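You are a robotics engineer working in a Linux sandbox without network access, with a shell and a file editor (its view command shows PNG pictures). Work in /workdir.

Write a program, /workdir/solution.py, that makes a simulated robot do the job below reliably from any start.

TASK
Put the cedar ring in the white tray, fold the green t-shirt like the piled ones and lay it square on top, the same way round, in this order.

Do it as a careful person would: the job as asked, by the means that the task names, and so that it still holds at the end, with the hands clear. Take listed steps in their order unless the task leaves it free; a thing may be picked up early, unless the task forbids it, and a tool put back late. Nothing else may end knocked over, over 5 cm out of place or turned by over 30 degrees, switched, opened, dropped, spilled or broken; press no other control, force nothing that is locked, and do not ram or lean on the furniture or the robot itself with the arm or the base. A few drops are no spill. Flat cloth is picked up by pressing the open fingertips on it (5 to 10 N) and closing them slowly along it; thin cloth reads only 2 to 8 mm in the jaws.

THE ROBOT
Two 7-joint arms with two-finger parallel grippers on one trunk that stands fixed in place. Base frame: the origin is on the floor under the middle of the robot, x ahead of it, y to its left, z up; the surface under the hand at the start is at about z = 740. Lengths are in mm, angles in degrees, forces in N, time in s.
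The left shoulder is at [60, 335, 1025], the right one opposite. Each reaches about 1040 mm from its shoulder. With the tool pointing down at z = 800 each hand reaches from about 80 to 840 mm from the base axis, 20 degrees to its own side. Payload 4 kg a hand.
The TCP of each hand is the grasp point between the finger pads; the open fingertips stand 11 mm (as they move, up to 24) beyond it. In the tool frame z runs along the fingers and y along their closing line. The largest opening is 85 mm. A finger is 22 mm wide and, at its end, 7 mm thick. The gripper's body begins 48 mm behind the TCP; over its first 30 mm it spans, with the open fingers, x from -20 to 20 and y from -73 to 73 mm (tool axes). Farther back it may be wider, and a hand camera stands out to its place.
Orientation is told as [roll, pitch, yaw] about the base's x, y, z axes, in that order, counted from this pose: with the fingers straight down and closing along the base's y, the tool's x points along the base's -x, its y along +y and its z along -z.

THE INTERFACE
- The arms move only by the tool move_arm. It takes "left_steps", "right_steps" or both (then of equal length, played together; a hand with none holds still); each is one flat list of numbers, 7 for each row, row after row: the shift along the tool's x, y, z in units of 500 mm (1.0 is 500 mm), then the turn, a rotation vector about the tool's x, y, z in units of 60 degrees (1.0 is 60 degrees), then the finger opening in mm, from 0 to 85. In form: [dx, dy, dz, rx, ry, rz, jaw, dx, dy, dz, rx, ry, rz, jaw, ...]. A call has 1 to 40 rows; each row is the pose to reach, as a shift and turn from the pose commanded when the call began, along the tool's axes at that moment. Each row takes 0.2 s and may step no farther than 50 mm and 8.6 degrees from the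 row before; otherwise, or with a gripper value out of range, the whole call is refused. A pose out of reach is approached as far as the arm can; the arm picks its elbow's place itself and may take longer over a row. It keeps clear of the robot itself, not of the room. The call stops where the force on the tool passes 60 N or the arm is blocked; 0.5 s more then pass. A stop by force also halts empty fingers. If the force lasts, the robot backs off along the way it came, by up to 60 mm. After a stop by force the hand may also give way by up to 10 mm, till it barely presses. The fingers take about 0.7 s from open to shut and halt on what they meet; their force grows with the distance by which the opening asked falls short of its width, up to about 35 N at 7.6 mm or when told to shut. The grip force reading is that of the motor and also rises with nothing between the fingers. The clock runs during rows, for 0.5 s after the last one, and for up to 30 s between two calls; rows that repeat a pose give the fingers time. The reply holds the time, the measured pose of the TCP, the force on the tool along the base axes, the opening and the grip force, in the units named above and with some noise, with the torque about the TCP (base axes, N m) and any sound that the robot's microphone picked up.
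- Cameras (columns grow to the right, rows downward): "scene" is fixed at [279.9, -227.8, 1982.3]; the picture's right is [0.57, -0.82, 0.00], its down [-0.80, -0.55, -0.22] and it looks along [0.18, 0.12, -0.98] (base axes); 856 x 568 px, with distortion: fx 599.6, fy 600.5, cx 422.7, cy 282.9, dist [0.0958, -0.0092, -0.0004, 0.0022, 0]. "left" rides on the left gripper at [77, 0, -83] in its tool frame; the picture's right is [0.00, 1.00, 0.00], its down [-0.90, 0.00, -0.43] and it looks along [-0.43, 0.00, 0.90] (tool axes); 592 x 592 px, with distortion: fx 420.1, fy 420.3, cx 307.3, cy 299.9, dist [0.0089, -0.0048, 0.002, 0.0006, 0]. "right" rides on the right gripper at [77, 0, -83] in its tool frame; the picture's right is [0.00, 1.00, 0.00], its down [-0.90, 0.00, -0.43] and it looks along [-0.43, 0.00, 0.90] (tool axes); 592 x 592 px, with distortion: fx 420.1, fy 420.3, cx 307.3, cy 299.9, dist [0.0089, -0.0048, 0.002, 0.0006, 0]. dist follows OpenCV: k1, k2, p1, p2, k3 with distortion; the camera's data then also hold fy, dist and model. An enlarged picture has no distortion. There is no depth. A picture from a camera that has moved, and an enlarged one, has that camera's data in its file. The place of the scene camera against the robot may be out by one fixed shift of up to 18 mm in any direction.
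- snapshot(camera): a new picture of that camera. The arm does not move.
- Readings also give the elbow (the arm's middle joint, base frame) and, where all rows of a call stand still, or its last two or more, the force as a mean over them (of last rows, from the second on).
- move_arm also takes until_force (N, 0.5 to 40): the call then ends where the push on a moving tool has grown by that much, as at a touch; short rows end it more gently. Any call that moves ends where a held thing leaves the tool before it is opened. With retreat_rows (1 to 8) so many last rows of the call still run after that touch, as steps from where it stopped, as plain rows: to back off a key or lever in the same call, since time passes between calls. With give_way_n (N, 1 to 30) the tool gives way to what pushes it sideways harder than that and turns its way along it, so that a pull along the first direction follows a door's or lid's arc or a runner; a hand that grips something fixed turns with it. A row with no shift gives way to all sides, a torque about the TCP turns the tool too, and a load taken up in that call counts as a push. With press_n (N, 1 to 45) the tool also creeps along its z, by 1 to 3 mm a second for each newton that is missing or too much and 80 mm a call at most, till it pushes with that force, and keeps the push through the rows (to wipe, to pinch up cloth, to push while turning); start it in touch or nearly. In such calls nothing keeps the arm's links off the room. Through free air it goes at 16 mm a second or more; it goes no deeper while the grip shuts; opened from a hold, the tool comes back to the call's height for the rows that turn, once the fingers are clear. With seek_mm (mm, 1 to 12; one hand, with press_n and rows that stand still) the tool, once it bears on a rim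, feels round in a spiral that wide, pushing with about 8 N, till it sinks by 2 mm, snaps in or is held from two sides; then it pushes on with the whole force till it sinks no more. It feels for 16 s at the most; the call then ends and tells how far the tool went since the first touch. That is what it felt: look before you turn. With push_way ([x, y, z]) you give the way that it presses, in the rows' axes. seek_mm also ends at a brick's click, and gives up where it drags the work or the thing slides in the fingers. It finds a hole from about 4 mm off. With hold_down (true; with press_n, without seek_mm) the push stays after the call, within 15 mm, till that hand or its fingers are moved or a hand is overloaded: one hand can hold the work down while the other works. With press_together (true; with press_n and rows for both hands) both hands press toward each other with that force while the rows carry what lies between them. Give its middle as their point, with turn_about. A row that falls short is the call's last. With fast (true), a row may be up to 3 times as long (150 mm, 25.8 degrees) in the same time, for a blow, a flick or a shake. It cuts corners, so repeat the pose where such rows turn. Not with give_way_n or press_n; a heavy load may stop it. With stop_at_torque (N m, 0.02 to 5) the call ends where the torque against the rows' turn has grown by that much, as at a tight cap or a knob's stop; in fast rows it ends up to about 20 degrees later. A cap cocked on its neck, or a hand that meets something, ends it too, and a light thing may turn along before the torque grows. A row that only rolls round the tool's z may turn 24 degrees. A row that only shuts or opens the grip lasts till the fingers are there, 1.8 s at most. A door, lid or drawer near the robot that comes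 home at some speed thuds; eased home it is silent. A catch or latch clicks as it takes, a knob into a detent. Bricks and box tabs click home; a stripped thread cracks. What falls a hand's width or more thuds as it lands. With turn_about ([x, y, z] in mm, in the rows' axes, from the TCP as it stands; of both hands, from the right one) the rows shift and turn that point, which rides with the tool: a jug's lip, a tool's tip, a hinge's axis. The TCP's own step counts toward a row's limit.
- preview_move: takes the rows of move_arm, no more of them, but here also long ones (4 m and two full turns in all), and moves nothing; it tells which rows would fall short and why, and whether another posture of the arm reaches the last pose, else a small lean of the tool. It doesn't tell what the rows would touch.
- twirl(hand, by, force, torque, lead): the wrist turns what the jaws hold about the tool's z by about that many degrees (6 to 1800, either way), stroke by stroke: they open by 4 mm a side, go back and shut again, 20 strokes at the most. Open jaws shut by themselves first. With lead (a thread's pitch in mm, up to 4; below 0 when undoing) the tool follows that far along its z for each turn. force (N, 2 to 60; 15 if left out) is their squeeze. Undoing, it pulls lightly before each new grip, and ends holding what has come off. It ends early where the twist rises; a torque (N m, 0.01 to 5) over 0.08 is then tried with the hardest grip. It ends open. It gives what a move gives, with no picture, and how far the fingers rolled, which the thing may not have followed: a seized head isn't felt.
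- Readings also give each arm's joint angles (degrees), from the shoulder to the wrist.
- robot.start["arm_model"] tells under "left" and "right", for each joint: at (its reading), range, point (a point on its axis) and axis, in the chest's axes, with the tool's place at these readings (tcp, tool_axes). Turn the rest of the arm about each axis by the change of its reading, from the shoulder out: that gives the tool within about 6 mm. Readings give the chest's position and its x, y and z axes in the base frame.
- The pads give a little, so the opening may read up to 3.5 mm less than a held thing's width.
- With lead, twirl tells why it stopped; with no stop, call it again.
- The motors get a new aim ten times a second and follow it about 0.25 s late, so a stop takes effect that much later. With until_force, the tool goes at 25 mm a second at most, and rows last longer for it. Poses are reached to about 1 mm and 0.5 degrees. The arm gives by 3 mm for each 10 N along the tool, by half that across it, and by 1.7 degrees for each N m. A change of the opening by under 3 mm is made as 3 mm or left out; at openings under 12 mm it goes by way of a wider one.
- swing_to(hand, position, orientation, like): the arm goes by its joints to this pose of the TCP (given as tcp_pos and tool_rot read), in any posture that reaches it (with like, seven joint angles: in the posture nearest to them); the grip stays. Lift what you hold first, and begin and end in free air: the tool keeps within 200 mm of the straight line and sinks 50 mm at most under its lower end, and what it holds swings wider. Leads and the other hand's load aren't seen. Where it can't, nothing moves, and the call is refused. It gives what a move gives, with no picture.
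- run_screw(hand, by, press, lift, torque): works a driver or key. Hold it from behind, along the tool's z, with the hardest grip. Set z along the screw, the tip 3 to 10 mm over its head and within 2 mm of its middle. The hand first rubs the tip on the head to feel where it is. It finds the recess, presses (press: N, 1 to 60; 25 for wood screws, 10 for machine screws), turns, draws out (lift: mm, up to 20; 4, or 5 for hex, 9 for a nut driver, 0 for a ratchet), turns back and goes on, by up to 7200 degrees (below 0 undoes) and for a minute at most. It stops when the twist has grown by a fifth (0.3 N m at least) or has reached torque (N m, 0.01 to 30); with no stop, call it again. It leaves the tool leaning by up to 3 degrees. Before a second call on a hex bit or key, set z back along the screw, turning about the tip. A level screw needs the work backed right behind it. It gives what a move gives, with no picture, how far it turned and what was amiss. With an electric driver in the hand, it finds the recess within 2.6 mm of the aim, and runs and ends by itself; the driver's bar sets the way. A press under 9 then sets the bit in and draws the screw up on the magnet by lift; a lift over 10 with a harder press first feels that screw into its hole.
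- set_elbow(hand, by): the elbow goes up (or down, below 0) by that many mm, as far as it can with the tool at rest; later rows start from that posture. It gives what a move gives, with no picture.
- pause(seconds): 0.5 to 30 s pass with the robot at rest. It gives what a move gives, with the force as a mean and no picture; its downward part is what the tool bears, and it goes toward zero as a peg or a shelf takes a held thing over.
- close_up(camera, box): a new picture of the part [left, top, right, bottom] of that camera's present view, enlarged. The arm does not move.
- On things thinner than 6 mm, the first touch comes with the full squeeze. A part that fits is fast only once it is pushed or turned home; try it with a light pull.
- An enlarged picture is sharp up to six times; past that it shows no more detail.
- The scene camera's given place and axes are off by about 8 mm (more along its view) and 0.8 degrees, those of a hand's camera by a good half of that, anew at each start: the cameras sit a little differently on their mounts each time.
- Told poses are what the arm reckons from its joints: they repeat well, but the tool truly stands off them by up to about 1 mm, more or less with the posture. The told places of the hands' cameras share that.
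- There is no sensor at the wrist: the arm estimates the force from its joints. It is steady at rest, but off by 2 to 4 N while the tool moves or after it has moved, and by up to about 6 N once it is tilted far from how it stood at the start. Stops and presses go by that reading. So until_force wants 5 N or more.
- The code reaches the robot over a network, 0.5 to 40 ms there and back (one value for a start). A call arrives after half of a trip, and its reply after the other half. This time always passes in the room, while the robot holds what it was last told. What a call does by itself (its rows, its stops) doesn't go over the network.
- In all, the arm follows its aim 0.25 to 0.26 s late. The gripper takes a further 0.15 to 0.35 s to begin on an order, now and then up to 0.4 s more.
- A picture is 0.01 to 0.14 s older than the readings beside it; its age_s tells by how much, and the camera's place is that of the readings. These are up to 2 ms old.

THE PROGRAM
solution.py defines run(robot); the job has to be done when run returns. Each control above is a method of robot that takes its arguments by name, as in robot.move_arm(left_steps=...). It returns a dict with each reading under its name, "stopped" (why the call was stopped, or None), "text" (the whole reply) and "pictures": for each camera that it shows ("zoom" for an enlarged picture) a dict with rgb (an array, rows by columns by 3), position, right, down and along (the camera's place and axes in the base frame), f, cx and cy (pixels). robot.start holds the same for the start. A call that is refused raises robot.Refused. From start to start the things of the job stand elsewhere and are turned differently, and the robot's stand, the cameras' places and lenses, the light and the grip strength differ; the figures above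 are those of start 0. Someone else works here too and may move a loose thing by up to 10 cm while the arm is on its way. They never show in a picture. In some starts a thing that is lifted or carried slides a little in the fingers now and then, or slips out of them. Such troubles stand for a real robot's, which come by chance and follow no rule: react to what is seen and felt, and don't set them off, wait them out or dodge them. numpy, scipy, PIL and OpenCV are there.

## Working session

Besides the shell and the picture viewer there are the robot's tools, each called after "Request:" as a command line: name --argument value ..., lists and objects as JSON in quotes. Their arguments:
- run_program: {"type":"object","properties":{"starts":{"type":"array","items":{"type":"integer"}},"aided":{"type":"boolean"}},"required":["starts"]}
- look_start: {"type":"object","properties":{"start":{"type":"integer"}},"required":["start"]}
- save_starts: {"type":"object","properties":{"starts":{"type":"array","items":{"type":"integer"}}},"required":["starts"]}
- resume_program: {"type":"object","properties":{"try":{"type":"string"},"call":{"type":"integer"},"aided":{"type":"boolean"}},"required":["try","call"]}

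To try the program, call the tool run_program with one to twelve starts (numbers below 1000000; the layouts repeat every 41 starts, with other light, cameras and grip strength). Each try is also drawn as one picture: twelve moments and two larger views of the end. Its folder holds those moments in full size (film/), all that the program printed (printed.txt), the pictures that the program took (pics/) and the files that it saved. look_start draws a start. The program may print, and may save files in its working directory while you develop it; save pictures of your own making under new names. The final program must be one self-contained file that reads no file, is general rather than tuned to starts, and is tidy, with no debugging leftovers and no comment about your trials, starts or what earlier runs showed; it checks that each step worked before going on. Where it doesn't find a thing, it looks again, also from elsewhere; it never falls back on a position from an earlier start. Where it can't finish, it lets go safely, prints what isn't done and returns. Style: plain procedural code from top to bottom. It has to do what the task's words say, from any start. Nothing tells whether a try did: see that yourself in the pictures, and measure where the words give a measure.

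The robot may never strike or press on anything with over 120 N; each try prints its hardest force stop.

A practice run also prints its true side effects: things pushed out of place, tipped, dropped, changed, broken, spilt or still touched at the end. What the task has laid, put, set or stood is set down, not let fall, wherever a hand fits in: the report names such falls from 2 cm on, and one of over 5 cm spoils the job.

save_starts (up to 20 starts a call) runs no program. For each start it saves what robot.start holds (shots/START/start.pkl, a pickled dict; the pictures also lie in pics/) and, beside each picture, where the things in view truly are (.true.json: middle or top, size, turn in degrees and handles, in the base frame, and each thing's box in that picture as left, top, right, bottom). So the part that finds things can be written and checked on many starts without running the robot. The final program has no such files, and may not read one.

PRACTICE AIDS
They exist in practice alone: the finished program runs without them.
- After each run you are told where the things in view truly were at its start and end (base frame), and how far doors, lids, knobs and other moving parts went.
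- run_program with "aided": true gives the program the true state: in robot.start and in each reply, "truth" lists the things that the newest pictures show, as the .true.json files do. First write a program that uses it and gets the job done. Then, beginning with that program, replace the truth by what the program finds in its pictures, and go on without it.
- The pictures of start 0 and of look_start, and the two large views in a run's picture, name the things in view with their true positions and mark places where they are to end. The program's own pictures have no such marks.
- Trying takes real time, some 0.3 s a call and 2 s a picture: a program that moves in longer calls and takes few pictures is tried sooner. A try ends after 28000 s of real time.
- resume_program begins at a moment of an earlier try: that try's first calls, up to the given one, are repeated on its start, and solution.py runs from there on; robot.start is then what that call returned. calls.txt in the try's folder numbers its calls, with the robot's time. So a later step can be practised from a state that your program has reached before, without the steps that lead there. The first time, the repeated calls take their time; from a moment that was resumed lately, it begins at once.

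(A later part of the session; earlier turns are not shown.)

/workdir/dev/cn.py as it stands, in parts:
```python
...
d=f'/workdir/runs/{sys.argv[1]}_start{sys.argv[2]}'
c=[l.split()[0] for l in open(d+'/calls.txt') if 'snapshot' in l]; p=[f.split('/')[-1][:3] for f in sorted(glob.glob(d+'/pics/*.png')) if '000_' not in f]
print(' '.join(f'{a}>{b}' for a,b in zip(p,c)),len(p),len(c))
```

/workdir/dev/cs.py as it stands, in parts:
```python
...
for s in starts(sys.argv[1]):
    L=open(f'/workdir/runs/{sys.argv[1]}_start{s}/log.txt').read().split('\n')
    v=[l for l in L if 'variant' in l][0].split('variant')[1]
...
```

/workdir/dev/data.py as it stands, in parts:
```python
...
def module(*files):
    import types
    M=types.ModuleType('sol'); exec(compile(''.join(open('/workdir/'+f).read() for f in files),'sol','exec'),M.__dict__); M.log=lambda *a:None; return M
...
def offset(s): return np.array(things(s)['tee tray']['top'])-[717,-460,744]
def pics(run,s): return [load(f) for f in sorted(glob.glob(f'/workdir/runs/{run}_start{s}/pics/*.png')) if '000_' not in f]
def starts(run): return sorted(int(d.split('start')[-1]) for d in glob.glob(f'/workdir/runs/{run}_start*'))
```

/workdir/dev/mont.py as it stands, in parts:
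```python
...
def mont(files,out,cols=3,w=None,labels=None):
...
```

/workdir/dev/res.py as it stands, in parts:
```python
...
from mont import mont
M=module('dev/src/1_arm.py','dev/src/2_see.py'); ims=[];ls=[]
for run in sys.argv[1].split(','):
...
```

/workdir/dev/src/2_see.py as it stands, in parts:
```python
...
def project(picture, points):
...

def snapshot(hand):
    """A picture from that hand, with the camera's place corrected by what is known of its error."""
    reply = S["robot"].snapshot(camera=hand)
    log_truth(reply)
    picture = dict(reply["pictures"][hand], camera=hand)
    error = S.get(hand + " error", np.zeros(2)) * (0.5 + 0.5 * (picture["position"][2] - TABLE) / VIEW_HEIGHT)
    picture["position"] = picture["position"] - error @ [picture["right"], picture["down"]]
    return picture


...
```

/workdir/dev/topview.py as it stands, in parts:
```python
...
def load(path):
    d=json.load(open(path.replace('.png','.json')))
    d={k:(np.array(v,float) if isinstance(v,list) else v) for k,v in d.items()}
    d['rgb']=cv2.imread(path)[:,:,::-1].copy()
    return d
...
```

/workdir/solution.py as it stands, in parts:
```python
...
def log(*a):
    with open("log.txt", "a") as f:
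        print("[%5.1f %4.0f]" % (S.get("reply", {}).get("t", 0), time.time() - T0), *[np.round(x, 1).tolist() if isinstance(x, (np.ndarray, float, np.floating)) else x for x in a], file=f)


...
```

Request:
run_program --starts '[0,2,3,4,6,7,8,9,13,14,23,11]'

```text
start 0: the program ran to its end; ended at 605 s after 224 calls; force stops 0; side effects: none; picture: runs/043_start0/film.png
truly, at the start (base frame, mm): cedar ring middle [485.0, 405.0, 790.0], turned -81.0 degrees; tee tray top [717.0, -510.0, 744.0], turned -90.0 degrees; green t-shirt middle [562.0, -64.0, 772.0], its own corners (two of the hem, then the upper outer ends) [[641.0, -60.0, 741.0], [569.0, -69.0, 741.0], [513.0, 34.0, 741.0], [617.0, -141.0, 741.0]], the middle of its top edge [478.0, -42.0, 745.0], 20% lying open; folded orange t-shirt middle [486.0, 410.0, 771.0], turned -89.0 degrees; folded red t-shirt middle [485.0, 402.0, 750.0], turned -91.0 degrees; blue shorts middle [721.0, 379.0, 775.0], its own corners (two of the hem, then the upper outer ends) [[672.0, 396.0, 745.0], [714.0, 280.0, 745.0], [755.0, 328.0, 745.0], [752.0, 373.0, 745.0]], the middle of its top edge [815.0, 409.0, 749.0], 26% lying open; tub middle [717.0, 380.0, 777.0], turned -90.0 degrees; cedar block middle [445.0, -535.0, 779.0], turned -73.0 degrees
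truly, at the end (base frame, mm): cedar ring middle [700.0, -483.0, 752.0], turned -77.0 degrees; tee tray top [717.0, -510.0, 744.0], turned -90.0 degrees; green t-shirt middle [468.0, 412.0, 793.0], its own corners (two of the hem, then the upper outer ends) [[561.0, 447.0, 792.0], [554.0, 393.0, 791.0], [500.0, 463.0, 795.0], [496.0, 369.0, 791.0]], the middle of its top edge [582.0, 410.0, 783.0], 27% lying open; cedar block middle [445.0, -535.0, 779.0], turned -73.0 degrees; brush middle [520.0, -535.0, 784.0], turned -88.0 degrees; folded grey shorts middle [486.0, -532.0, 763.0], turned -89.0 degrees; folded black shorts middle [473.0, -542.0, 747.0], turned -91.0 degrees

start 2: the program ran to its end; ended at 698 s after 245 calls; force stops 0; side effects: none; picture: runs/043_start2/film.png
truly, at the start (base frame, mm): cedar ring middle [435.0, 455.0, 790.0], turned -81.0 degrees; tee tray top [667.0, -460.0, 744.0], turned -90.0 degrees; green t-shirt middle [518.0, 4.0, 772.0], its own corners (two of the hem, then the upper outer ends) [[439.0, -1.0, 741.0], [511.0, 8.0, 741.0], [567.0, -94.0, 741.0], [463.0, 81.0, 741.0]], the middle of its top edge [602.0, -18.0, 745.0], 20% lying open; folded orange t-shirt middle [436.0, 460.0, 771.0], turned -89.0 degrees; folded red t-shirt middle [435.0, 452.0, 750.0], turned -91.0 degrees
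truly, at the end (base frame, mm): cedar ring middle [653.0, -436.0, 752.0], turned -75.0 degrees; tee tray top [667.0, -460.0, 744.0], turned -90.0 degrees; green t-shirt middle [528.0, 7.0, 751.0], its own corners (two of the hem, then the upper outer ends) [[734.0, 26.0, 744.0], [752.0, -28.0, 742.0], [460.0, -16.0, 745.0], [389.0, 83.0, 746.0]], the middle of its top edge [390.0, -49.0, 743.0], 70% lying open; box leaflet middle [879.0, 245.0, 873.0], turned -90.0 degrees; candelabra leaflet middle [879.0, -275.0, 873.0], turned -90.0 degrees; blue shorts middle [671.0, 429.0, 775.0], its own corners (two of the hem, then the upper outer ends) [[622.0, 446.0, 745.0], [664.0, 330.0, 745.0], [705.0, 378.0, 745.0], [702.0, 423.0, 745.0]], the middle of its top edge [765.0, 459.0, 749.0], 26% lying open; tub middle [667.0, 430.0, 777.0], turned -90.0 degrees; white tray middle [667.0, -460.0, 765.0], turned -90.0 degrees
Setback: the cloth is not in the fingers
Not done: folding the shirt and laying it on the pile (the shirt does not come out neat)

start 3: the program ran to its end; ended at 678 s after 247 calls; force stops 0; side effects: none; picture: runs/043_start3/film.png
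truly, at the start (base frame, mm): cedar ring middle [385.0, 555.0, 790.0], turned -81.0 degrees; tee tray top [617.0, -360.0, 744.0], turned -90.0 degrees; green t-shirt middle [468.0, 104.0, 772.0], its own corners (two of the hem, then the upper outer ends) [[389.0, 100.0, 741.0], [461.0, 109.0, 741.0], [517.0, 6.0, 741.0], [413.0, 181.0, 741.0]], the middle of its top edge [552.0, 82.0, 745.0], 20% lying open; blue shorts middle [621.0, 530.0, 775.0], its own corners (two of the hem, then the upper outer ends) [[572.0, 546.0, 745.0], [614.0, 430.0, 745.0], [655.0, 478.0, 745.0], [652.0, 523.0, 745.0]], the middle of its top edge [715.0, 559.0, 749.0], 26% lying open; folded orange t-shirt middle [386.0, 560.0, 771.0], turned -89.0 degrees; tub middle [617.0, 530.0, 777.0], turned -90.0 degrees; folded red t-shirt middle [385.0, 552.0, 750.0], turned -91.0 degrees; box leaflet middle [829.0, 345.0, 873.0], turned -90.0 degrees
truly, at the end (base frame, mm): cedar ring middle [599.0, -330.0, 752.0], turned -75.0 degrees; tee tray top [617.0, -360.0, 744.0], turned -90.0 degrees; green t-shirt middle [369.0, 560.0, 792.0], its own corners (two of the hem, then the upper outer ends) [[462.0, 581.0, 792.0], [450.0, 528.0, 786.0], [407.0, 581.0, 789.0], [327.0, 575.0, 787.0]], the middle of its top edge [481.0, 570.0, 783.0], 28% lying open; brush middle [420.0, -385.0, 784.0], turned -88.0 degrees; cedar block middle [345.0, -385.0, 779.0], turned -73.0 degrees; folded grey shorts middle [386.0, -382.0, 763.0], turned -89.0 degrees; folded black shorts middle [373.0, -392.0, 747.0], turned -91.0 degrees; white tray middle [617.0, -360.0, 765.0], turned -90.0 degrees

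start 4: the program ran to its end; ended at 745 s after 267 calls; force stops 0; side effects: none; picture: runs/043_start4/film.png
truly, at the start (base frame, mm): cedar ring middle [385.0, 605.0, 790.0], turned -81.0 degrees; tee tray top [617.0, -310.0, 744.0], turned -90.0 degrees; green t-shirt middle [468.0, 154.0, 772.0], its own corners (two of the hem, then the upper outer ends) [[389.0, 150.0, 741.0], [461.0, 159.0, 741.0], [517.0, 56.0, 741.0], [413.0, 231.0, 741.0]], the middle of its top edge [552.0, 132.0, 745.0], 20% lying open; folded orange t-shirt middle [386.0, 610.0, 771.0], turned -89.0 degrees; blue shorts middle [621.0, 580.0, 775.0], its own corners (two of the hem, then the upper outer ends) [[572.0, 596.0, 745.0], [614.0, 480.0, 745.0], [655.0, 528.0, 745.0], [652.0, 573.0, 745.0]], the middle of its top edge [715.0, 609.0, 749.0], 26% lying open; folded red t-shirt middle [385.0, 602.0, 750.0], turned -91.0 degrees; tub middle [617.0, 580.0, 777.0], turned -90.0 degrees; box leaflet middle [829.0, 395.0, 873.0], turned -90.0 degrees; brush middle [420.0, -335.0, 784.0], turned -88.0 degrees; cedar block middle [345.0, -335.0, 779.0], turned -73.0 degrees
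truly, at the end (base frame, mm): cedar ring middle [603.0, -278.0, 752.0], turned -75.0 degrees; tee tray top [617.0, -310.0, 744.0], turned -90.0 degrees; green t-shirt middle [368.0, 613.0, 794.0], its own corners (two of the hem, then the upper outer ends) [[466.0, 619.0, 792.0], [469.0, 583.0, 792.0], [392.0, 644.0, 801.0], [333.0, 593.0, 788.0]], the middle of its top edge [480.0, 609.0, 792.0], 26% lying open; brush middle [420.0, -335.0, 784.0], turned -88.0 degrees; cedar block middle [345.0, -335.0, 779.0], turned -73.0 degrees; folded grey shorts middle [386.0, -332.0, 763.0], turned -89.0 degrees; folded black shorts middle [373.0, -342.0, 747.0], turned -91.0 degrees; white tray middle [617.0, -310.0, 765.0], turned -90.0 degrees

start 6: the program ran to its end; ended at 688 s after 247 calls; force stops 0; side effects: none; picture: runs/043_start6/film.png
truly, at the start (base frame, mm): cedar ring middle [435.0, 405.0, 790.0], turned -81.0 degrees; tee tray top [667.0, -510.0, 744.0], turned -90.0 degrees; green t-shirt middle [518.0, -46.0, 772.0], its own corners (two of the hem, then the upper outer ends) [[439.0, -51.0, 741.0], [511.0, -42.0, 741.0], [567.0, -144.0, 741.0], [463.0, 31.0, 741.0]], the middle of its top edge [602.0, -68.0, 745.0], 20% lying open; folded orange t-shirt middle [436.0, 410.0, 771.0], turned -89.0 degrees; folded red t-shirt middle [435.0, 402.0, 750.0], turned -91.0 degrees; cedar block middle [395.0, -535.0, 779.0], turned -73.0 degrees; blue shorts middle [671.0, 379.0, 775.0], its own corners (two of the hem, then the upper outer ends) [[622.0, 396.0, 745.0], [664.0, 280.0, 745.0], [705.0, 328.0, 745.0], [702.0, 373.0, 745.0]], the middle of its top edge [765.0, 409.0, 749.0], 26% lying open; brush middle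 [470.0, -535.0, 784.0], turned -88.0 degrees
truly, at the end (base frame, mm): cedar ring middle [648.0, -493.0, 752.0], turned -76.0 degrees; tee tray top [667.0, -510.0, 744.0], turned -90.0 degrees; green t-shirt middle [634.0, -97.0, 753.0], its own corners (two of the hem, then the upper outer ends) [[572.0, 66.0, 742.0], [626.0, 73.0, 742.0], [585.0, -173.0, 747.0], [536.0, -80.0, 777.0]], the middle of its top edge [733.0, -187.0, 750.0], 45% lying open; candelabra leaflet middle [879.0, -325.0, 873.0], turned -90.0 degrees; box leaflet middle [879.0, 195.0, 873.0], turned -90.0 degrees; blue shorts middle [671.0, 379.0, 775.0], its own corners (two of the hem, then the upper outer ends) [[622.0, 396.0, 745.0], [664.0, 280.0, 745.0], [705.0, 328.0, 745.0], [702.0, 373.0, 745.0]], the middle of its top edge [765.0, 409.0, 749.0], 26% lying open; tub middle [667.0, 380.0, 777.0], turned -90.0 degrees; white tray middle [667.0, -510.0, 765.0], turned -90.0 degrees; brush middle [470.0, -535.0, 784.0], turned -88.0 degrees; folded grey shorts middle [436.0, -532.0, 763.0], turned -89.0 degrees; folded orange t-shirt middle [436.0, 410.0, 771.0], turned -89.0 degrees; folded red t-shirt middle [435.0, 402.0, 750.0], turned -91.0 degrees; folded black shorts middle [423.0, -542.0, 747.0], turned -91.0 degrees; cedar block middle [395.0, -535.0, 779.0], turned -73.0 degrees
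Not done: folding the shirt and laying it on the pile (the shirt does not come out neat)

start 7: the program ran to its end; ended at 722 s after 260 calls; force stops 0; side effects: none; picture: runs/043_start7/film.png
truly, at the start (base frame, mm): cedar ring middle [435.0, 605.0, 790.0], turned -81.0 degrees; tee tray top [667.0, -310.0, 744.0], turned -90.0 degrees; green t-shirt middle [512.0, 136.0, 772.0], its own corners (two of the hem, then the upper outer ends) [[591.0, 140.0, 741.0], [519.0, 131.0, 741.0], [463.0, 234.0, 741.0], [567.0, 59.0, 741.0]], the middle of its top edge [428.0, 158.0, 745.0], 20% lying open
truly, at the end (base frame, mm): cedar ring middle [651.0, -287.0, 752.0], turned -78.0 degrees; tee tray top [667.0, -310.0, 744.0], turned -90.0 degrees; green t-shirt middle [424.0, 620.0, 793.0], its own corners (two of the hem, then the upper outer ends) [[496.0, 621.0, 786.0], [491.0, 580.0, 789.0], [455.0, 654.0, 801.0], [442.0, 665.0, 792.0]], the middle of its top edge [548.0, 623.0, 783.0], 27% lying open; cedar block middle [395.0, -335.0, 779.0], turned -73.0 degrees; brush middle [470.0, -335.0, 784.0], turned -88.0 degrees; folded grey shorts middle [436.0, -332.0, 763.0], turned -89.0 degrees; folded black shorts middle [423.0, -342.0, 747.0], turned -91.0 degrees; white tray middle [667.0, -310.0, 765.0], turned -90.0 degrees

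start 8: the program ran to its end; ended at 765 s after 262 calls; force stops 0; side effects: none; picture: runs/043_start8/film.png
truly, at the start (base frame, mm): cedar ring middle [535.0, 605.0, 790.0], turned -81.0 degrees; tee tray top [767.0, -310.0, 744.0], turned -90.0 degrees; green t-shirt middle [612.0, 136.0, 772.0], its own corners (two of the hem, then the upper outer ends) [[691.0, 140.0, 741.0], [619.0, 131.0, 741.0], [563.0, 234.0, 741.0], [667.0, 59.0, 741.0]], the middle of its top edge [528.0, 158.0, 745.0], 20% lying open; folded orange t-shirt middle [536.0, 610.0, 771.0], turned -89.0 degrees; folded red t-shirt middle [535.0, 602.0, 750.0], turned -91.0 degrees; cedar block middle [495.0, -335.0, 779.0], turned -73.0 degrees; brush middle [570.0, -335.0, 784.0], turned -88.0 degrees; folded grey shorts middle [536.0, -332.0, 763.0], turned -89.0 degrees; folded black shorts middle [523.0, -342.0, 747.0], turned -91.0 degrees
truly, at the end (base frame, mm): cedar ring middle [753.0, -300.0, 752.0], turned -76.0 degrees; tee tray top [767.0, -310.0, 744.0], turned -90.0 degrees; green t-shirt middle [593.0, 98.0, 757.0], its own corners (two of the hem, then the upper outer ends) [[619.0, -86.0, 756.0], [624.0, -37.0, 771.0], [647.0, 261.0, 753.0], [632.0, 195.0, 758.0]], the middle of its top edge [556.0, 192.0, 744.0], 33% lying open; brush middle [570.0, -335.0, 784.0], turned -88.0 degrees; cedar block middle [495.0, -335.0, 779.0], turned -73.0 degrees; folded grey shorts middle [536.0, -332.0, 763.0], turned -89.0 degrees; folded black shorts middle [523.0, -342.0, 747.0], turned -91.0 degrees; white tray middle [767.0, -310.0, 765.0], turned -90.0 degrees; candelabra leaflet middle [979.0, -125.0, 873.0], turned -90.0 degrees
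Not done: folding the shirt and laying it on the pile (the shirt does not come out neat)

start 9: the program ran to its end; ended at 688 s after 249 calls; force stops 0; side effects: none; picture: runs/043_start9/film.png
truly, at the start (base frame, mm): cedar ring middle [535.0, 505.0, 790.0], turned -81.0 degrees; tee tray top [767.0, -410.0, 744.0], turned -90.0 degrees; green t-shirt middle [612.0, 36.0, 772.0], its own corners (two of the hem, then the upper outer ends) [[691.0, 40.0, 741.0], [619.0, 31.0, 741.0], [563.0, 134.0, 741.0], [667.0, -41.0, 741.0]], the middle of its top edge [528.0, 58.0, 745.0], 20% lying open; brush middle [570.0, -435.0, 784.0], turned -88.0 degrees; cedar block middle [495.0, -435.0, 779.0], turned -73.0 degrees; folded grey shorts middle [536.0, -432.0, 763.0], turned -89.0 degrees; folded black shorts middle [523.0, -442.0, 747.0], turned -91.0 degrees
truly, at the end (base frame, mm): cedar ring middle [752.0, -385.0, 752.0], turned -75.0 degrees; tee tray top [767.0, -410.0, 744.0], turned -90.0 degrees; green t-shirt middle [618.0, 14.0, 746.0], its own corners (two of the hem, then the upper outer ends) [[832.0, 142.0, 757.0], [844.0, -45.0, 753.0], [511.0, 14.0, 753.0], [508.0, 221.0, 749.0]], the middle of its top edge [427.0, -16.0, 746.0], 74% lying open; candelabra leaflet middle [979.0, -225.0, 873.0], turned -90.0 degrees; box leaflet middle [979.0, 295.0, 873.0], turned -90.0 degrees; white tray middle [767.0, -410.0, 765.0], turned -90.0 degrees
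Setback: the cloth is not in the fingers
Not done: folding the shirt and laying it on the pile (the shirt does not come out neat)

start 13: the program ran to its end; ended at 675 s after 245 calls; force stops 0; side effects: none; picture: runs/043_start13/film.png
truly, at the start (base frame, mm): cedar ring middle [485.0, 455.0, 790.0], turned -81.0 degrees; tee tray top [717.0, -460.0, 744.0], turned -90.0 degrees; green t-shirt middle [568.0, 4.0, 772.0], its own corners (two of the hem, then the upper outer ends) [[489.0, 0.0, 741.0], [561.0, 9.0, 741.0], [617.0, -94.0, 741.0], [513.0, 81.0, 741.0]], the middle of its top edge [652.0, -18.0, 745.0], 20% lying open; folded orange t-shirt middle [486.0, 460.0, 771.0], turned -89.0 degrees; folded red t-shirt middle [485.0, 452.0, 750.0], turned -91.0 degrees; blue shorts middle [721.0, 430.0, 775.0], its own corners (two of the hem, then the upper outer ends) [[672.0, 446.0, 745.0], [714.0, 330.0, 745.0], [755.0, 379.0, 745.0], [752.0, 423.0, 745.0]], the middle of its top edge [815.0, 459.0, 749.0], 26% lying open; tub middle [717.0, 430.0, 777.0], turned -90.0 degrees
truly, at the end (base frame, mm): cedar ring middle [702.0, -441.0, 752.0], turned -75.0 degrees; tee tray top [718.0, -460.0, 744.0], turned -90.0 degrees; green t-shirt middle [563.0, -6.0, 758.0], its own corners (two of the hem, then the upper outer ends) [[422.0, -32.0, 744.0], [593.0, -211.0, 753.0], [546.0, 107.0, 777.0], [573.0, 30.0, 741.0]], the middle of its top edge [552.0, 100.0, 742.0], 37% lying open; cedar block middle [445.0, -485.0, 779.0], turned -73.0 degrees; brush middle [520.0, -485.0, 784.0], turned -88.0 degrees; folded grey shorts middle [486.0, -482.0, 763.0], turned -89.0 degrees; folded black shorts middle [473.0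, -492.0, 747.0], turned -91.0 degrees; white tray middle [718.0, -460.0, 765.0], turned -90.0 degrees; candelabra leaflet middle [929.0, -275.0, 873.0], turned -90.0 degrees
Not done: folding the shirt and laying it on the pile (the shirt does not come out neat)

start 14: the program ran to its end; ended at 667 s after 238 calls; force stops 0; side effects: none; picture: runs/043_start14/film.png
truly, at the start (base frame, mm): cedar ring middle [535.0, 455.0, 790.0], turned -81.0 degrees; tee tray top [767.0, -460.0, 744.0], turned -90.0 degrees; green t-shirt middle [612.0, -14.0, 772.0], its own corners (two of the hem, then the upper outer ends) [[691.0, -10.0, 741.0], [619.0, -19.0, 741.0], [563.0, 84.0, 741.0], [667.0, -91.0, 741.0]], the middle of its top edge [528.0, 8.0, 745.0], 20% lying open; folded orange t-shirt middle [536.0, 460.0, 771.0], turned -89.0 degrees; cedar block middle [495.0, -485.0, 779.0], turned -73.0 degrees; folded red t-shirt middle [535.0, 452.0, 750.0], turned -91.0 degrees; folded grey shorts middle [536.0, -482.0, 763.0], turned -89.0 degrees
truly, at the end (base frame, mm): cedar ring middle [754.0, -424.0, 752.0], turned -74.0 degrees; tee tray top [767.0, -460.0, 744.0], turned -90.0 degrees; green t-shirt middle [585.0, -4.0, 761.0], its own corners (two of the hem, then the upper outer ends) [[618.0, -230.0, 765.0], [656.0, -36.0, 742.0], [610.0, 80.0, 741.0], [634.0, 46.0, 741.0]], the middle of its top edge [520.0, 109.0, 742.0], 35% lying open; brush middle [570.0, -485.0, 784.0], turned -88.0 degrees; folded grey shorts middle [536.0, -482.0, 763.0], turned -89.0 degrees; cedar block middle [495.0, -485.0, 779.0], turned -73.0 degrees; folded black shorts middle [523.0, -492.0, 747.0], turned -91.0 degrees; white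 tray middle [767.0, -460.0, 765.0], turned -90.0 degrees; candelabra leaflet middle [979.0, -275.0, 873.0], turned -90.0 degrees
Setback: the cloth is not in the fingers
Not done: folding the shirt and laying it on the pile (the shirt does not come out neat)

start 23: the program ran to its end; ended at 665 s after 243 calls; force stops 0; side effects: none; picture: runs/043_start23/film.png
truly, at the start (base frame, mm): cedar ring middle [535.0, 555.0, 790.0], turned -81.0 degrees; tee tray top [767.0, -360.0, 744.0], turned -90.0 degrees; green t-shirt middle [618.0, 104.0, 772.0], its own corners (two of the hem, then the upper outer ends) [[539.0, 99.0, 741.0], [611.0, 108.0, 741.0], [667.0, 6.0, 741.0], [563.0, 181.0, 741.0]], the middle of its top edge [702.0, 82.0, 745.0], 20% lying open; folded orange t-shirt middle [536.0, 560.0, 771.0], turned -89.0 degrees; cedar block middle [495.0, -385.0, 779.0], turned -73.0 degrees; folded red t-shirt middle [535.0, 552.0, 750.0], turned -91.0 degrees; folded grey shorts middle [536.0, -382.0, 763.0], turned -89.0 degrees; brush middle [570.0, -385.0, 784.0], turned -88.0 degrees; folded black shorts middle [523.0, -392.0, 747.0], turned -91.0 degrees
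truly, at the end (base frame, mm): cedar ring middle [745.0, -337.0, 752.0], turned -64.0 degrees; tee tray top [767.0, -360.0, 744.0], turned -90.0 degrees; green t-shirt middle [519.0, 561.0, 793.0], its own corners (two of the hem, then the upper outer ends) [[600.0, 590.0, 787.0], [596.0, 528.0, 788.0], [562.0, 615.0, 796.0], [549.0, 501.0, 792.0]], the middle of its top edge [642.0, 563.0, 783.0], 27% lying open; cedar block middle [495.0, -385.0, 779.0], turned -73.0 degrees; brush middle [570.0, -385.0, 784.0], turned -88.0 degrees; folded grey shorts middle [536.0, -382.0, 763.0], turned -89.0 degrees; folded black shorts middle [523.0, -392.0, 747.0], turned -91.0 degrees
Setback: stopped in row 18 (left hand): the held thing left the tool; the commanded pose is now the measured one

start 11: the program ran to its end; ended at 701 s after 247 calls; force stops 0; side effects: none; picture: runs/043_start11/film.png
truly, at the start (base frame, mm): cedar ring middle [435.0, 505.0, 790.0], turned -81.0 degrees; tee tray top [667.0, -410.0, 744.0], turned -90.0 degrees; green t-shirt middle [518.0, 54.0, 772.0], its own corners (two of the hem, then the upper outer ends) [[439.0, 49.0, 741.0], [511.0, 58.0, 741.0], [567.0, -44.0, 741.0], [463.0, 131.0, 741.0]], the middle of its top edge [602.0, 32.0, 745.0], 20% lying open; brush middle [470.0, -435.0, 784.0], turned -88.0 degrees; cedar block middle [395.0, -435.0, 779.0], turned -73.0 degrees; folded grey shorts middle [436.0, -432.0, 763.0], turned -89.0 degrees; folded black shorts middle [423.0, -442.0, 747.0], turned -91.0 degrees
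truly, at the end (base frame, mm): cedar ring middle [651.0, -385.0, 752.0], turned -75.0 degrees; tee tray top [667.0, -410.0, 744.0], turned -90.0 degrees; green t-shirt middle [641.0, -4.0, 754.0], its own corners (two of the hem, then the upper outer ends) [[723.0, 15.0, 744.0], [723.0, -26.0, 751.0], [649.0, 29.0, 757.0], [648.0, 11.0, 748.0]], the middle of its top edge [753.0, 3.0, 742.0], 26% lying open; candelabra leaflet middle [879.0, -225.0, 873.0], turned -90.0 degrees; box leaflet middle [879.0, 295.0, 873.0], turned -90.0 degrees; white tray middle [667.0, -410.0, 765.0], turned -90.0 degrees
Setback: stopped in row 3 (left hand): the held thing left the tool; the commanded pose is now the measured one
Not done: folding the shirt and laying it on the pile (the shirt does not come out neat)
```

```bash
cd /workdir/dev; cp final_041.py ../solution.py; cat > rows.py <<'E'
"""rows.py RUN starts lo n width: one row of table looks per start, labelled with misfit"""
from data import *
import re
M=module('dev/src/1_arm.py','dev/src/2_see.py'); run=sys.argv[1]; lo,n,w=map(int,sys.argv[3:6]); R=[]
for s in map(int,sys.argv[2].split(',')):
    off=offset(s%41); d=f'/workdir/runs/{run}_start{s}'
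    T=[float(l.split()[1]) for l in open(d+'/calls.txt') if 'snapshot' in l]; F=[f for f in sorted(glob.glob(d+'/pics/*.png')) if '000_' not in f]
    row=[]
    for l in [l for l in open(d+'/log.txt') if 'seen:' in l][lo:lo+n]:
        t=float(l[1:].split()[0]); f=F[int(np.argmin(abs(np.array(T)-t)))]
        p=load(f); c=np.array([580+off[0],off[1]-15]); t=np.linspace(300,-300,w); G=np.dstack(np.meshgrid(t,t,indexing='ij'))+c
        im=cv2.remap(cv2.GaussianBlur(p['rgb'],(0,0),0.8),*M.project(p,np.dstack([G,np.full((w,w),745)])),cv2.INTER_LINEAR)[...,::-1].copy()
        cv2.putText(im,f'{s} m{l.split("misfit")[1].split()[0]} '+l.split('lays')[1].strip(),(1,w-3),0,0.35,(0,255,255),1); row.append(im)
    R.append(np.hstack(row+[np.zeros((w,w,3),np.uint8)]*(n-len(row))))
cv2.imwrite('t.png',np.vstack(R))
E
python rows.py 043 2,6,8,9,11,13,14 8 14 135
```

```text
(no output)
```

View /workdir/dev/t.png

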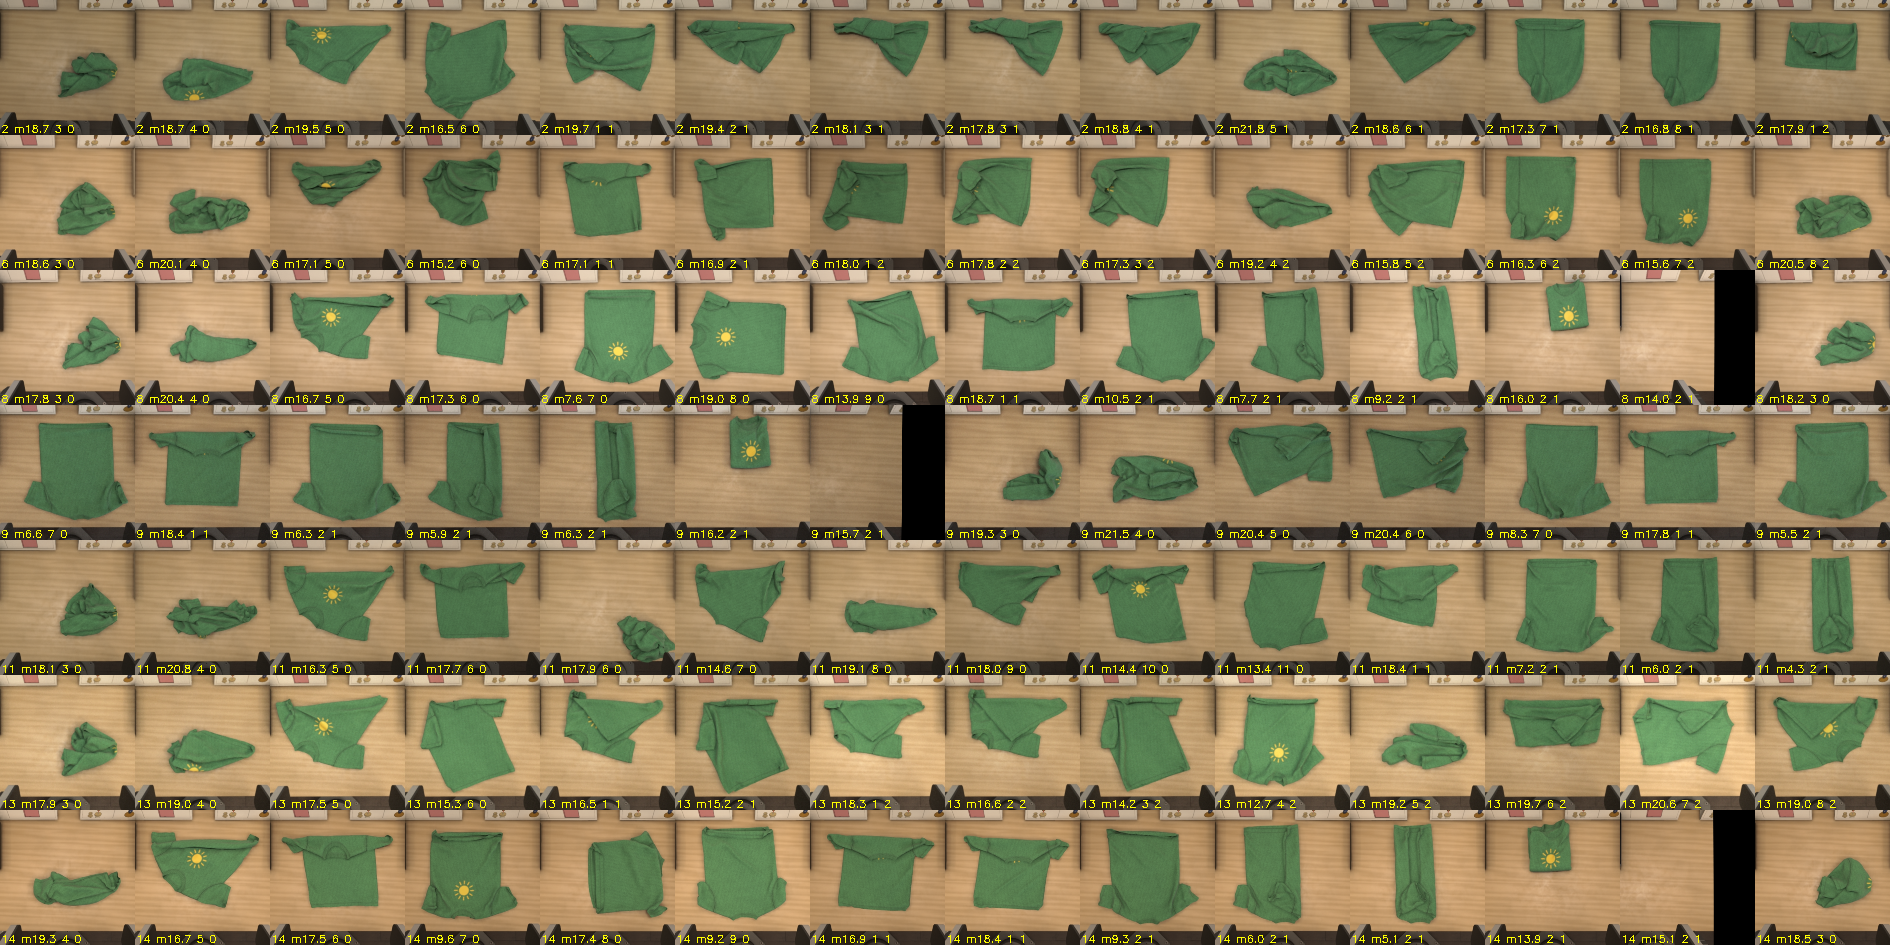

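```bash
cd /workdir/dev; for s in 0 2 3 4 6 7 8 9 11 13 14 23; do echo "$s: $(grep -c seen: ../runs/043_start$s/log.txt) $(grep result ../runs/043_start$s/log.txt | sed 's/.*result//' | tr '\n' '|')"; done; cat > pl.py <<'E'
"""pl.py RUN starts: every look at the shirt on the pile after the first stacking"""
from data import *
from mont import mont
M=module('dev/src/1_arm.py','dev/src/2_see.py'); run=sys.argv[1]; ims=[];ls=[]
for s in map(int,sys.argv[2].split(',')):
    off=offset(s%41); d=f'/workdir/runs/{run}_start{s}'
    T=[float(l.split()[1]) for l in open(d+'/calls.txt') if 'snapshot' in l]; F=[f for f in sorted(glob.glob(d+'/pics/*.png')) if '000_' not in f]
    for l in [l for l in open(d+'/log.txt') if 'result' in l][-1:]:
        t=float(l[1:].split()[0]); p=load(F[int(np.argmin(abs(np.array(T)-t)))])
        t=np.linspace(150,-150,300); G=np.dstack(np.meshgrid(t,t,indexing='ij'))+[486,460]+off[:2]
        im=cv2.remap(p['rgb'],*M.project(p,np.dstack([G,np.full((300,300),797)])),cv2.INTER_CUBIC)[...,::-1].astype(float)
        ims.append(np.clip(im*130/np.median(im[100:200,80:120,1]),0,255).astype(np.uint8)); ls.append(str(s))
mont(ims,'t.png',4,330,ls)
E
python pl.py 043 0,3,4,7,23,8,14,9
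```

```text
0: 18  [-9.2, -2.0] [218.5, 177.8] -1.9 round 93.5| [-8.3, -1.6] [217.4, 178.9] -1.9 round 93.9| [-5.7, 2.6] [222.5, 184.8] 1.4 round 92.3| [-6.7, 1.4] [224.9, 184.7] 1.3 round 98.5|
2: 22  [-7.8, 3.6] [212.0, 178.5] -0.3 round 93.8| [-7.8, 3.8] [211.2, 178.5] -0.9 round 93.4|
3: 20  [-1.8, 1.9] [226.5, 185.0] -0.8 round 93.7| [-2.2, 2.1] [226.0, 185.3] -0.4 round 93.6| [-1.8, -3.2] [219.1, 196.7] -0.9 round 93.2| [-2.6, -3.6] [222.0, 199.7] -0.9 round 97.2|
4: 22  [-4.4, 7.9] [220.5, 178.8] 0.2 round 91.3| [-4.1, 8.4] [221.0, 179.2] -0.2 round 90.7| [-2.6, 1.7] [215.9, 174.3] -0.7 round 93.6| [-4.3, 4.2] [219.6, 182.7] -1.0 round 92.2|
6: 22  [0.5, 1.2] [216.0, 180.6] -1.8 round 94.9| [0.7, 1.4] [216.5, 180.7] -1.8 round 93.4|
7: 22  [2.2, 5.9] [227.8, 180.2] 0.0 round 93.8| [3.0, 6.1] [227.7, 180.0] 0.0 round 93.1| [3.8, 8.5] [233.8, 181.6] 0.0 round 97.5| [3.9, 9.1] [238.9, 182.8] 0.0 round 97.4|
8: 22  [2.8, -5.0] [220.9, 177.4] -4.7 round 96.6| [2.6, -4.9] [220.5, 177.7] -4.9 round 96.3| [1.1, -16.9] [209.9, 170.9] -1.7 round 98.6| [0.7, -15.0] [213.3, 171.2] 0.6 round 95.1|
9: 22  [-3.1, 3.5] [232.3, 181.6] -0.9 round 93.5| [-1.8, 1.9] [232.3, 180.2] -1.8 round 93.6|
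11: 22  [-8.8, -2.0] [221.0, 175.0] -2.8 round 97.4| [-7.8, -2.1] [221.7, 175.1] -2.8 round 96.6|
13: 22  [0.5, 0.9] [236.0, 179.3] -1.3 round 95.9| [0.6, 1.6] [237.1, 179.4] -1.3 round 96.0|
14: 22  [-8.5, 0.3] [215.8, 183.5] -1.8 round 93.8| [-8.7, 1.3] [215.4, 184.2] -1.3 round 94.4|
23: 20  [-4.5, 5.1] [218.4, 183.3] -1.8 round 95.5| [-3.1, 6.7] [219.1, 181.8] -0.9 round 95.5| [-3.6, -0.1] [226.0, 180.6] -0.4 round 93.7| [-2.9, -0.0] [231.8, 181.1] 0.2 round 95.2|
```

View /workdir/dev/t.png

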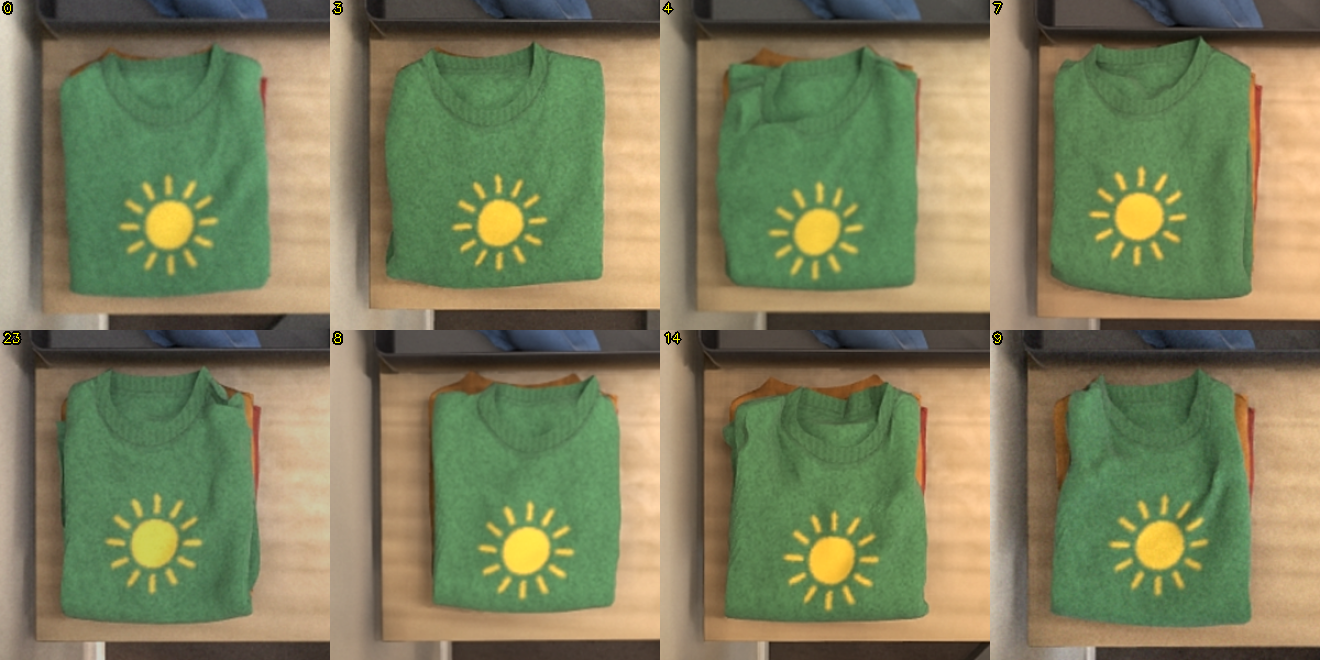

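```bash
cd /workdir/dev; python rows.py 043 9,14,7,4 0 12 155; grep -v "hem?\|pic " ../runs/043_start14/log.txt | awk '/seen:/{n++} n>=1&&n<=7' | cut -c1-210 | grep -v "touch\|swing\|reach"
```

```text
[ 97.8  114] seen: misfit 18.5 [823.7, -61.6] 166.4 mark None wide [] size [163.9, 241.3] setbacks 0 lays 0 0
[ 97.8  114] shirt: misfit 20.7 330.1 mark None hem None tips None
[109.2  180] shut [0.4] |l [561, 82, 740, 201, 0, 0] F [-0.9, -1.6, 4.6] jaw 3.5 3.5
[116.6  234] drawn |l [597, -224, 757, 173, 8, -9] F [0.2, -0.4, 0.6] jaw 2.3 28.0
[121.6  255] seen: misfit 20.0 [729.5, -178.2] 127.1 mark [591.3, -16.2] wide [1, -1] size [167.4, 420.3] setbacks 0 lays 1 0
[121.6  255] shirt: misfit 20.0 288.4 mark [591.3, -16.2] hem None tips [[593.9, -244.4], [602.9, 189.4]]
[129.1  301] shut [0.4 0.5] |l [600, 178, 740, 165, 0, 0] F [-0.5, -2.2, 5.2] jaw 3.5 27.9 |r [594, -232, 739, 180, 0, 0] F [-1.2, -0.9, 4.6] jaw 2.3 27.3
[134.0  344] taut |l [514, 216, 1150, 180, 10, 0] F [-1.1, -3.3, 0.2] jaw 3.5 27.9 |r [515, -254, 1150, 180, 10, 0] F [-1.0, 2.5, 0.2] jaw 2.3 27.9
[143.5  406] seen: misfit 17.5 [902.1, -98.1] 178.9 mark [778.7, -18.9] wide [1, -1] size [331.4, 484.1] setbacks 0 lays 2 0
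[143.5  407] shirt: misfit 10.8 360.0 mark [778.7, -18.9] hem (array([510.01185157, 123.45105722]), array([ 509.23091269, -180.18100642])) tips [[506.8, 48.8], [783.7, -262.5]]
[155.6  473] shut [0.3 0.8] |l [515, 108, 740, 90, 0, 0] F [0.6, -0.8, 5.1] jaw 3.1 4.6 |r [514, -165, 739, 270, 0, 0] F [-0.5, -0.8, 5.7] jaw 3.5 3.1
[160.8  513] taut |l [485, 155, 1209, 90, 10, 0] F [-1.1, -3.3, 0.3] jaw 2.7 4.0 |r [485, -154, 1211, 270, 10, 0] F [-1.4, 1.4, -0.4] jaw 2.3 28.0
[166.9  550] laid |l [815, 149, 751, 90, 15, 0] F [-1.4, -2.4, 0.9] jaw 2.7 4.4 |r [813, -148, 749, 270, 15, 0] F [-3.2, 0.2, 2.9] jaw 2.3 27.9
[173.1  570] seen: misfit 7.4 [839.6, -1.1] 180.5 mark None wide [1, -1] size [412.8, 436.4] setbacks 0 lays 3 0
[173.1  570] side 1 [21.4, 150.0] [349.3, 174.0]
[181.7  598] shut [0.4 1.6] |l [492, -178, 741, 181, 15, 0] F [-0.9, -0.1, 8.6] jaw 2.7 28.2 |r [820, -151, 740, 181, 24, 0] F [-1.4, -0.8, 7.5] jaw 2.3 27.6
[185.3  622] over |r [820, -45, 755, 180, 17, 6] F [-2.7, -1.0, 2.0] jaw 2.3 27.9 |l [491, -24, 754, 180, 0, 0] F [-1.3, -0.2, 1.4] jaw 2.7 27.9
[192.6  644] seen: misfit 4.6 [847.1, -5.9] 180.7 mark None wide [-1] size [429.1, 337.9] setbacks 0 lays 3 0
[192.6  644] side -1 [21.1, -148.7] [331.0, -234.9]
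[206.3  702] shut [ 1.3 -0. ] |l [824, 143, 740, 181, 15, 0] F [-0.4, -2.9, 5.3] jaw 3.1 27.8 |r [513, 225, 743, 181, 51, 1] F [-0.7, -2.7, 10.6] jaw 3.1 5.1
[211.6  736] over |l [826, 31, 755, 181, 19, -7] F [-0.7, -1.6, 1.9] jaw 3.1 27.7 |r [517, -59, 753, 181, 0, 0] F [-1.7, -1.6, 2.2] jaw 2.7 4.3
[219.3  764] seen: misfit 6.2 [850.8, -7.4] 180.8 mark None wide [] size [435.8, 180.4] setbacks 0 lays 3 0
[219.3  764] strip [635.5, -11.2] [435.8, 180.4] 0.7
[228.2  814] shut [0.5 1.3] |l [454, 54, 739, 271, 0, 0] F [-0.6, 0.3, 12.3] jaw 4.7 27.7 |r [445, -86, 739, 91, 0, 0] F [0.9, -1.3, 10.9] jaw 4.3 27.7
[233.6  903] over |l [822, 57, 759, 270, 17, -6] F [-0.2, -2.2, 3.8] jaw 3.9 27.9 |r [824, -83, 759, 91, 16, 5] F [-1.8, -0.9, 0.5] jaw 4.3 27.9
[244.1  953] seen: misfit 14.2 [977.6, -0.5] 182.6 mark [721.2, 7.9] wide [] size [230.7, 190.0] setbacks 0 lays 3 0
[262.7 1026] shut [1.7] |l [721, 8, 751, 180, 6, 0] F [-1.4, -1.3, 2.7] jaw 3.9 27.9
[270.3 1090] drawn |l [595, -222, 757, 180, 8, -9] F [-0.1, -1.0, 0.9] jaw 3.9 27.7
```

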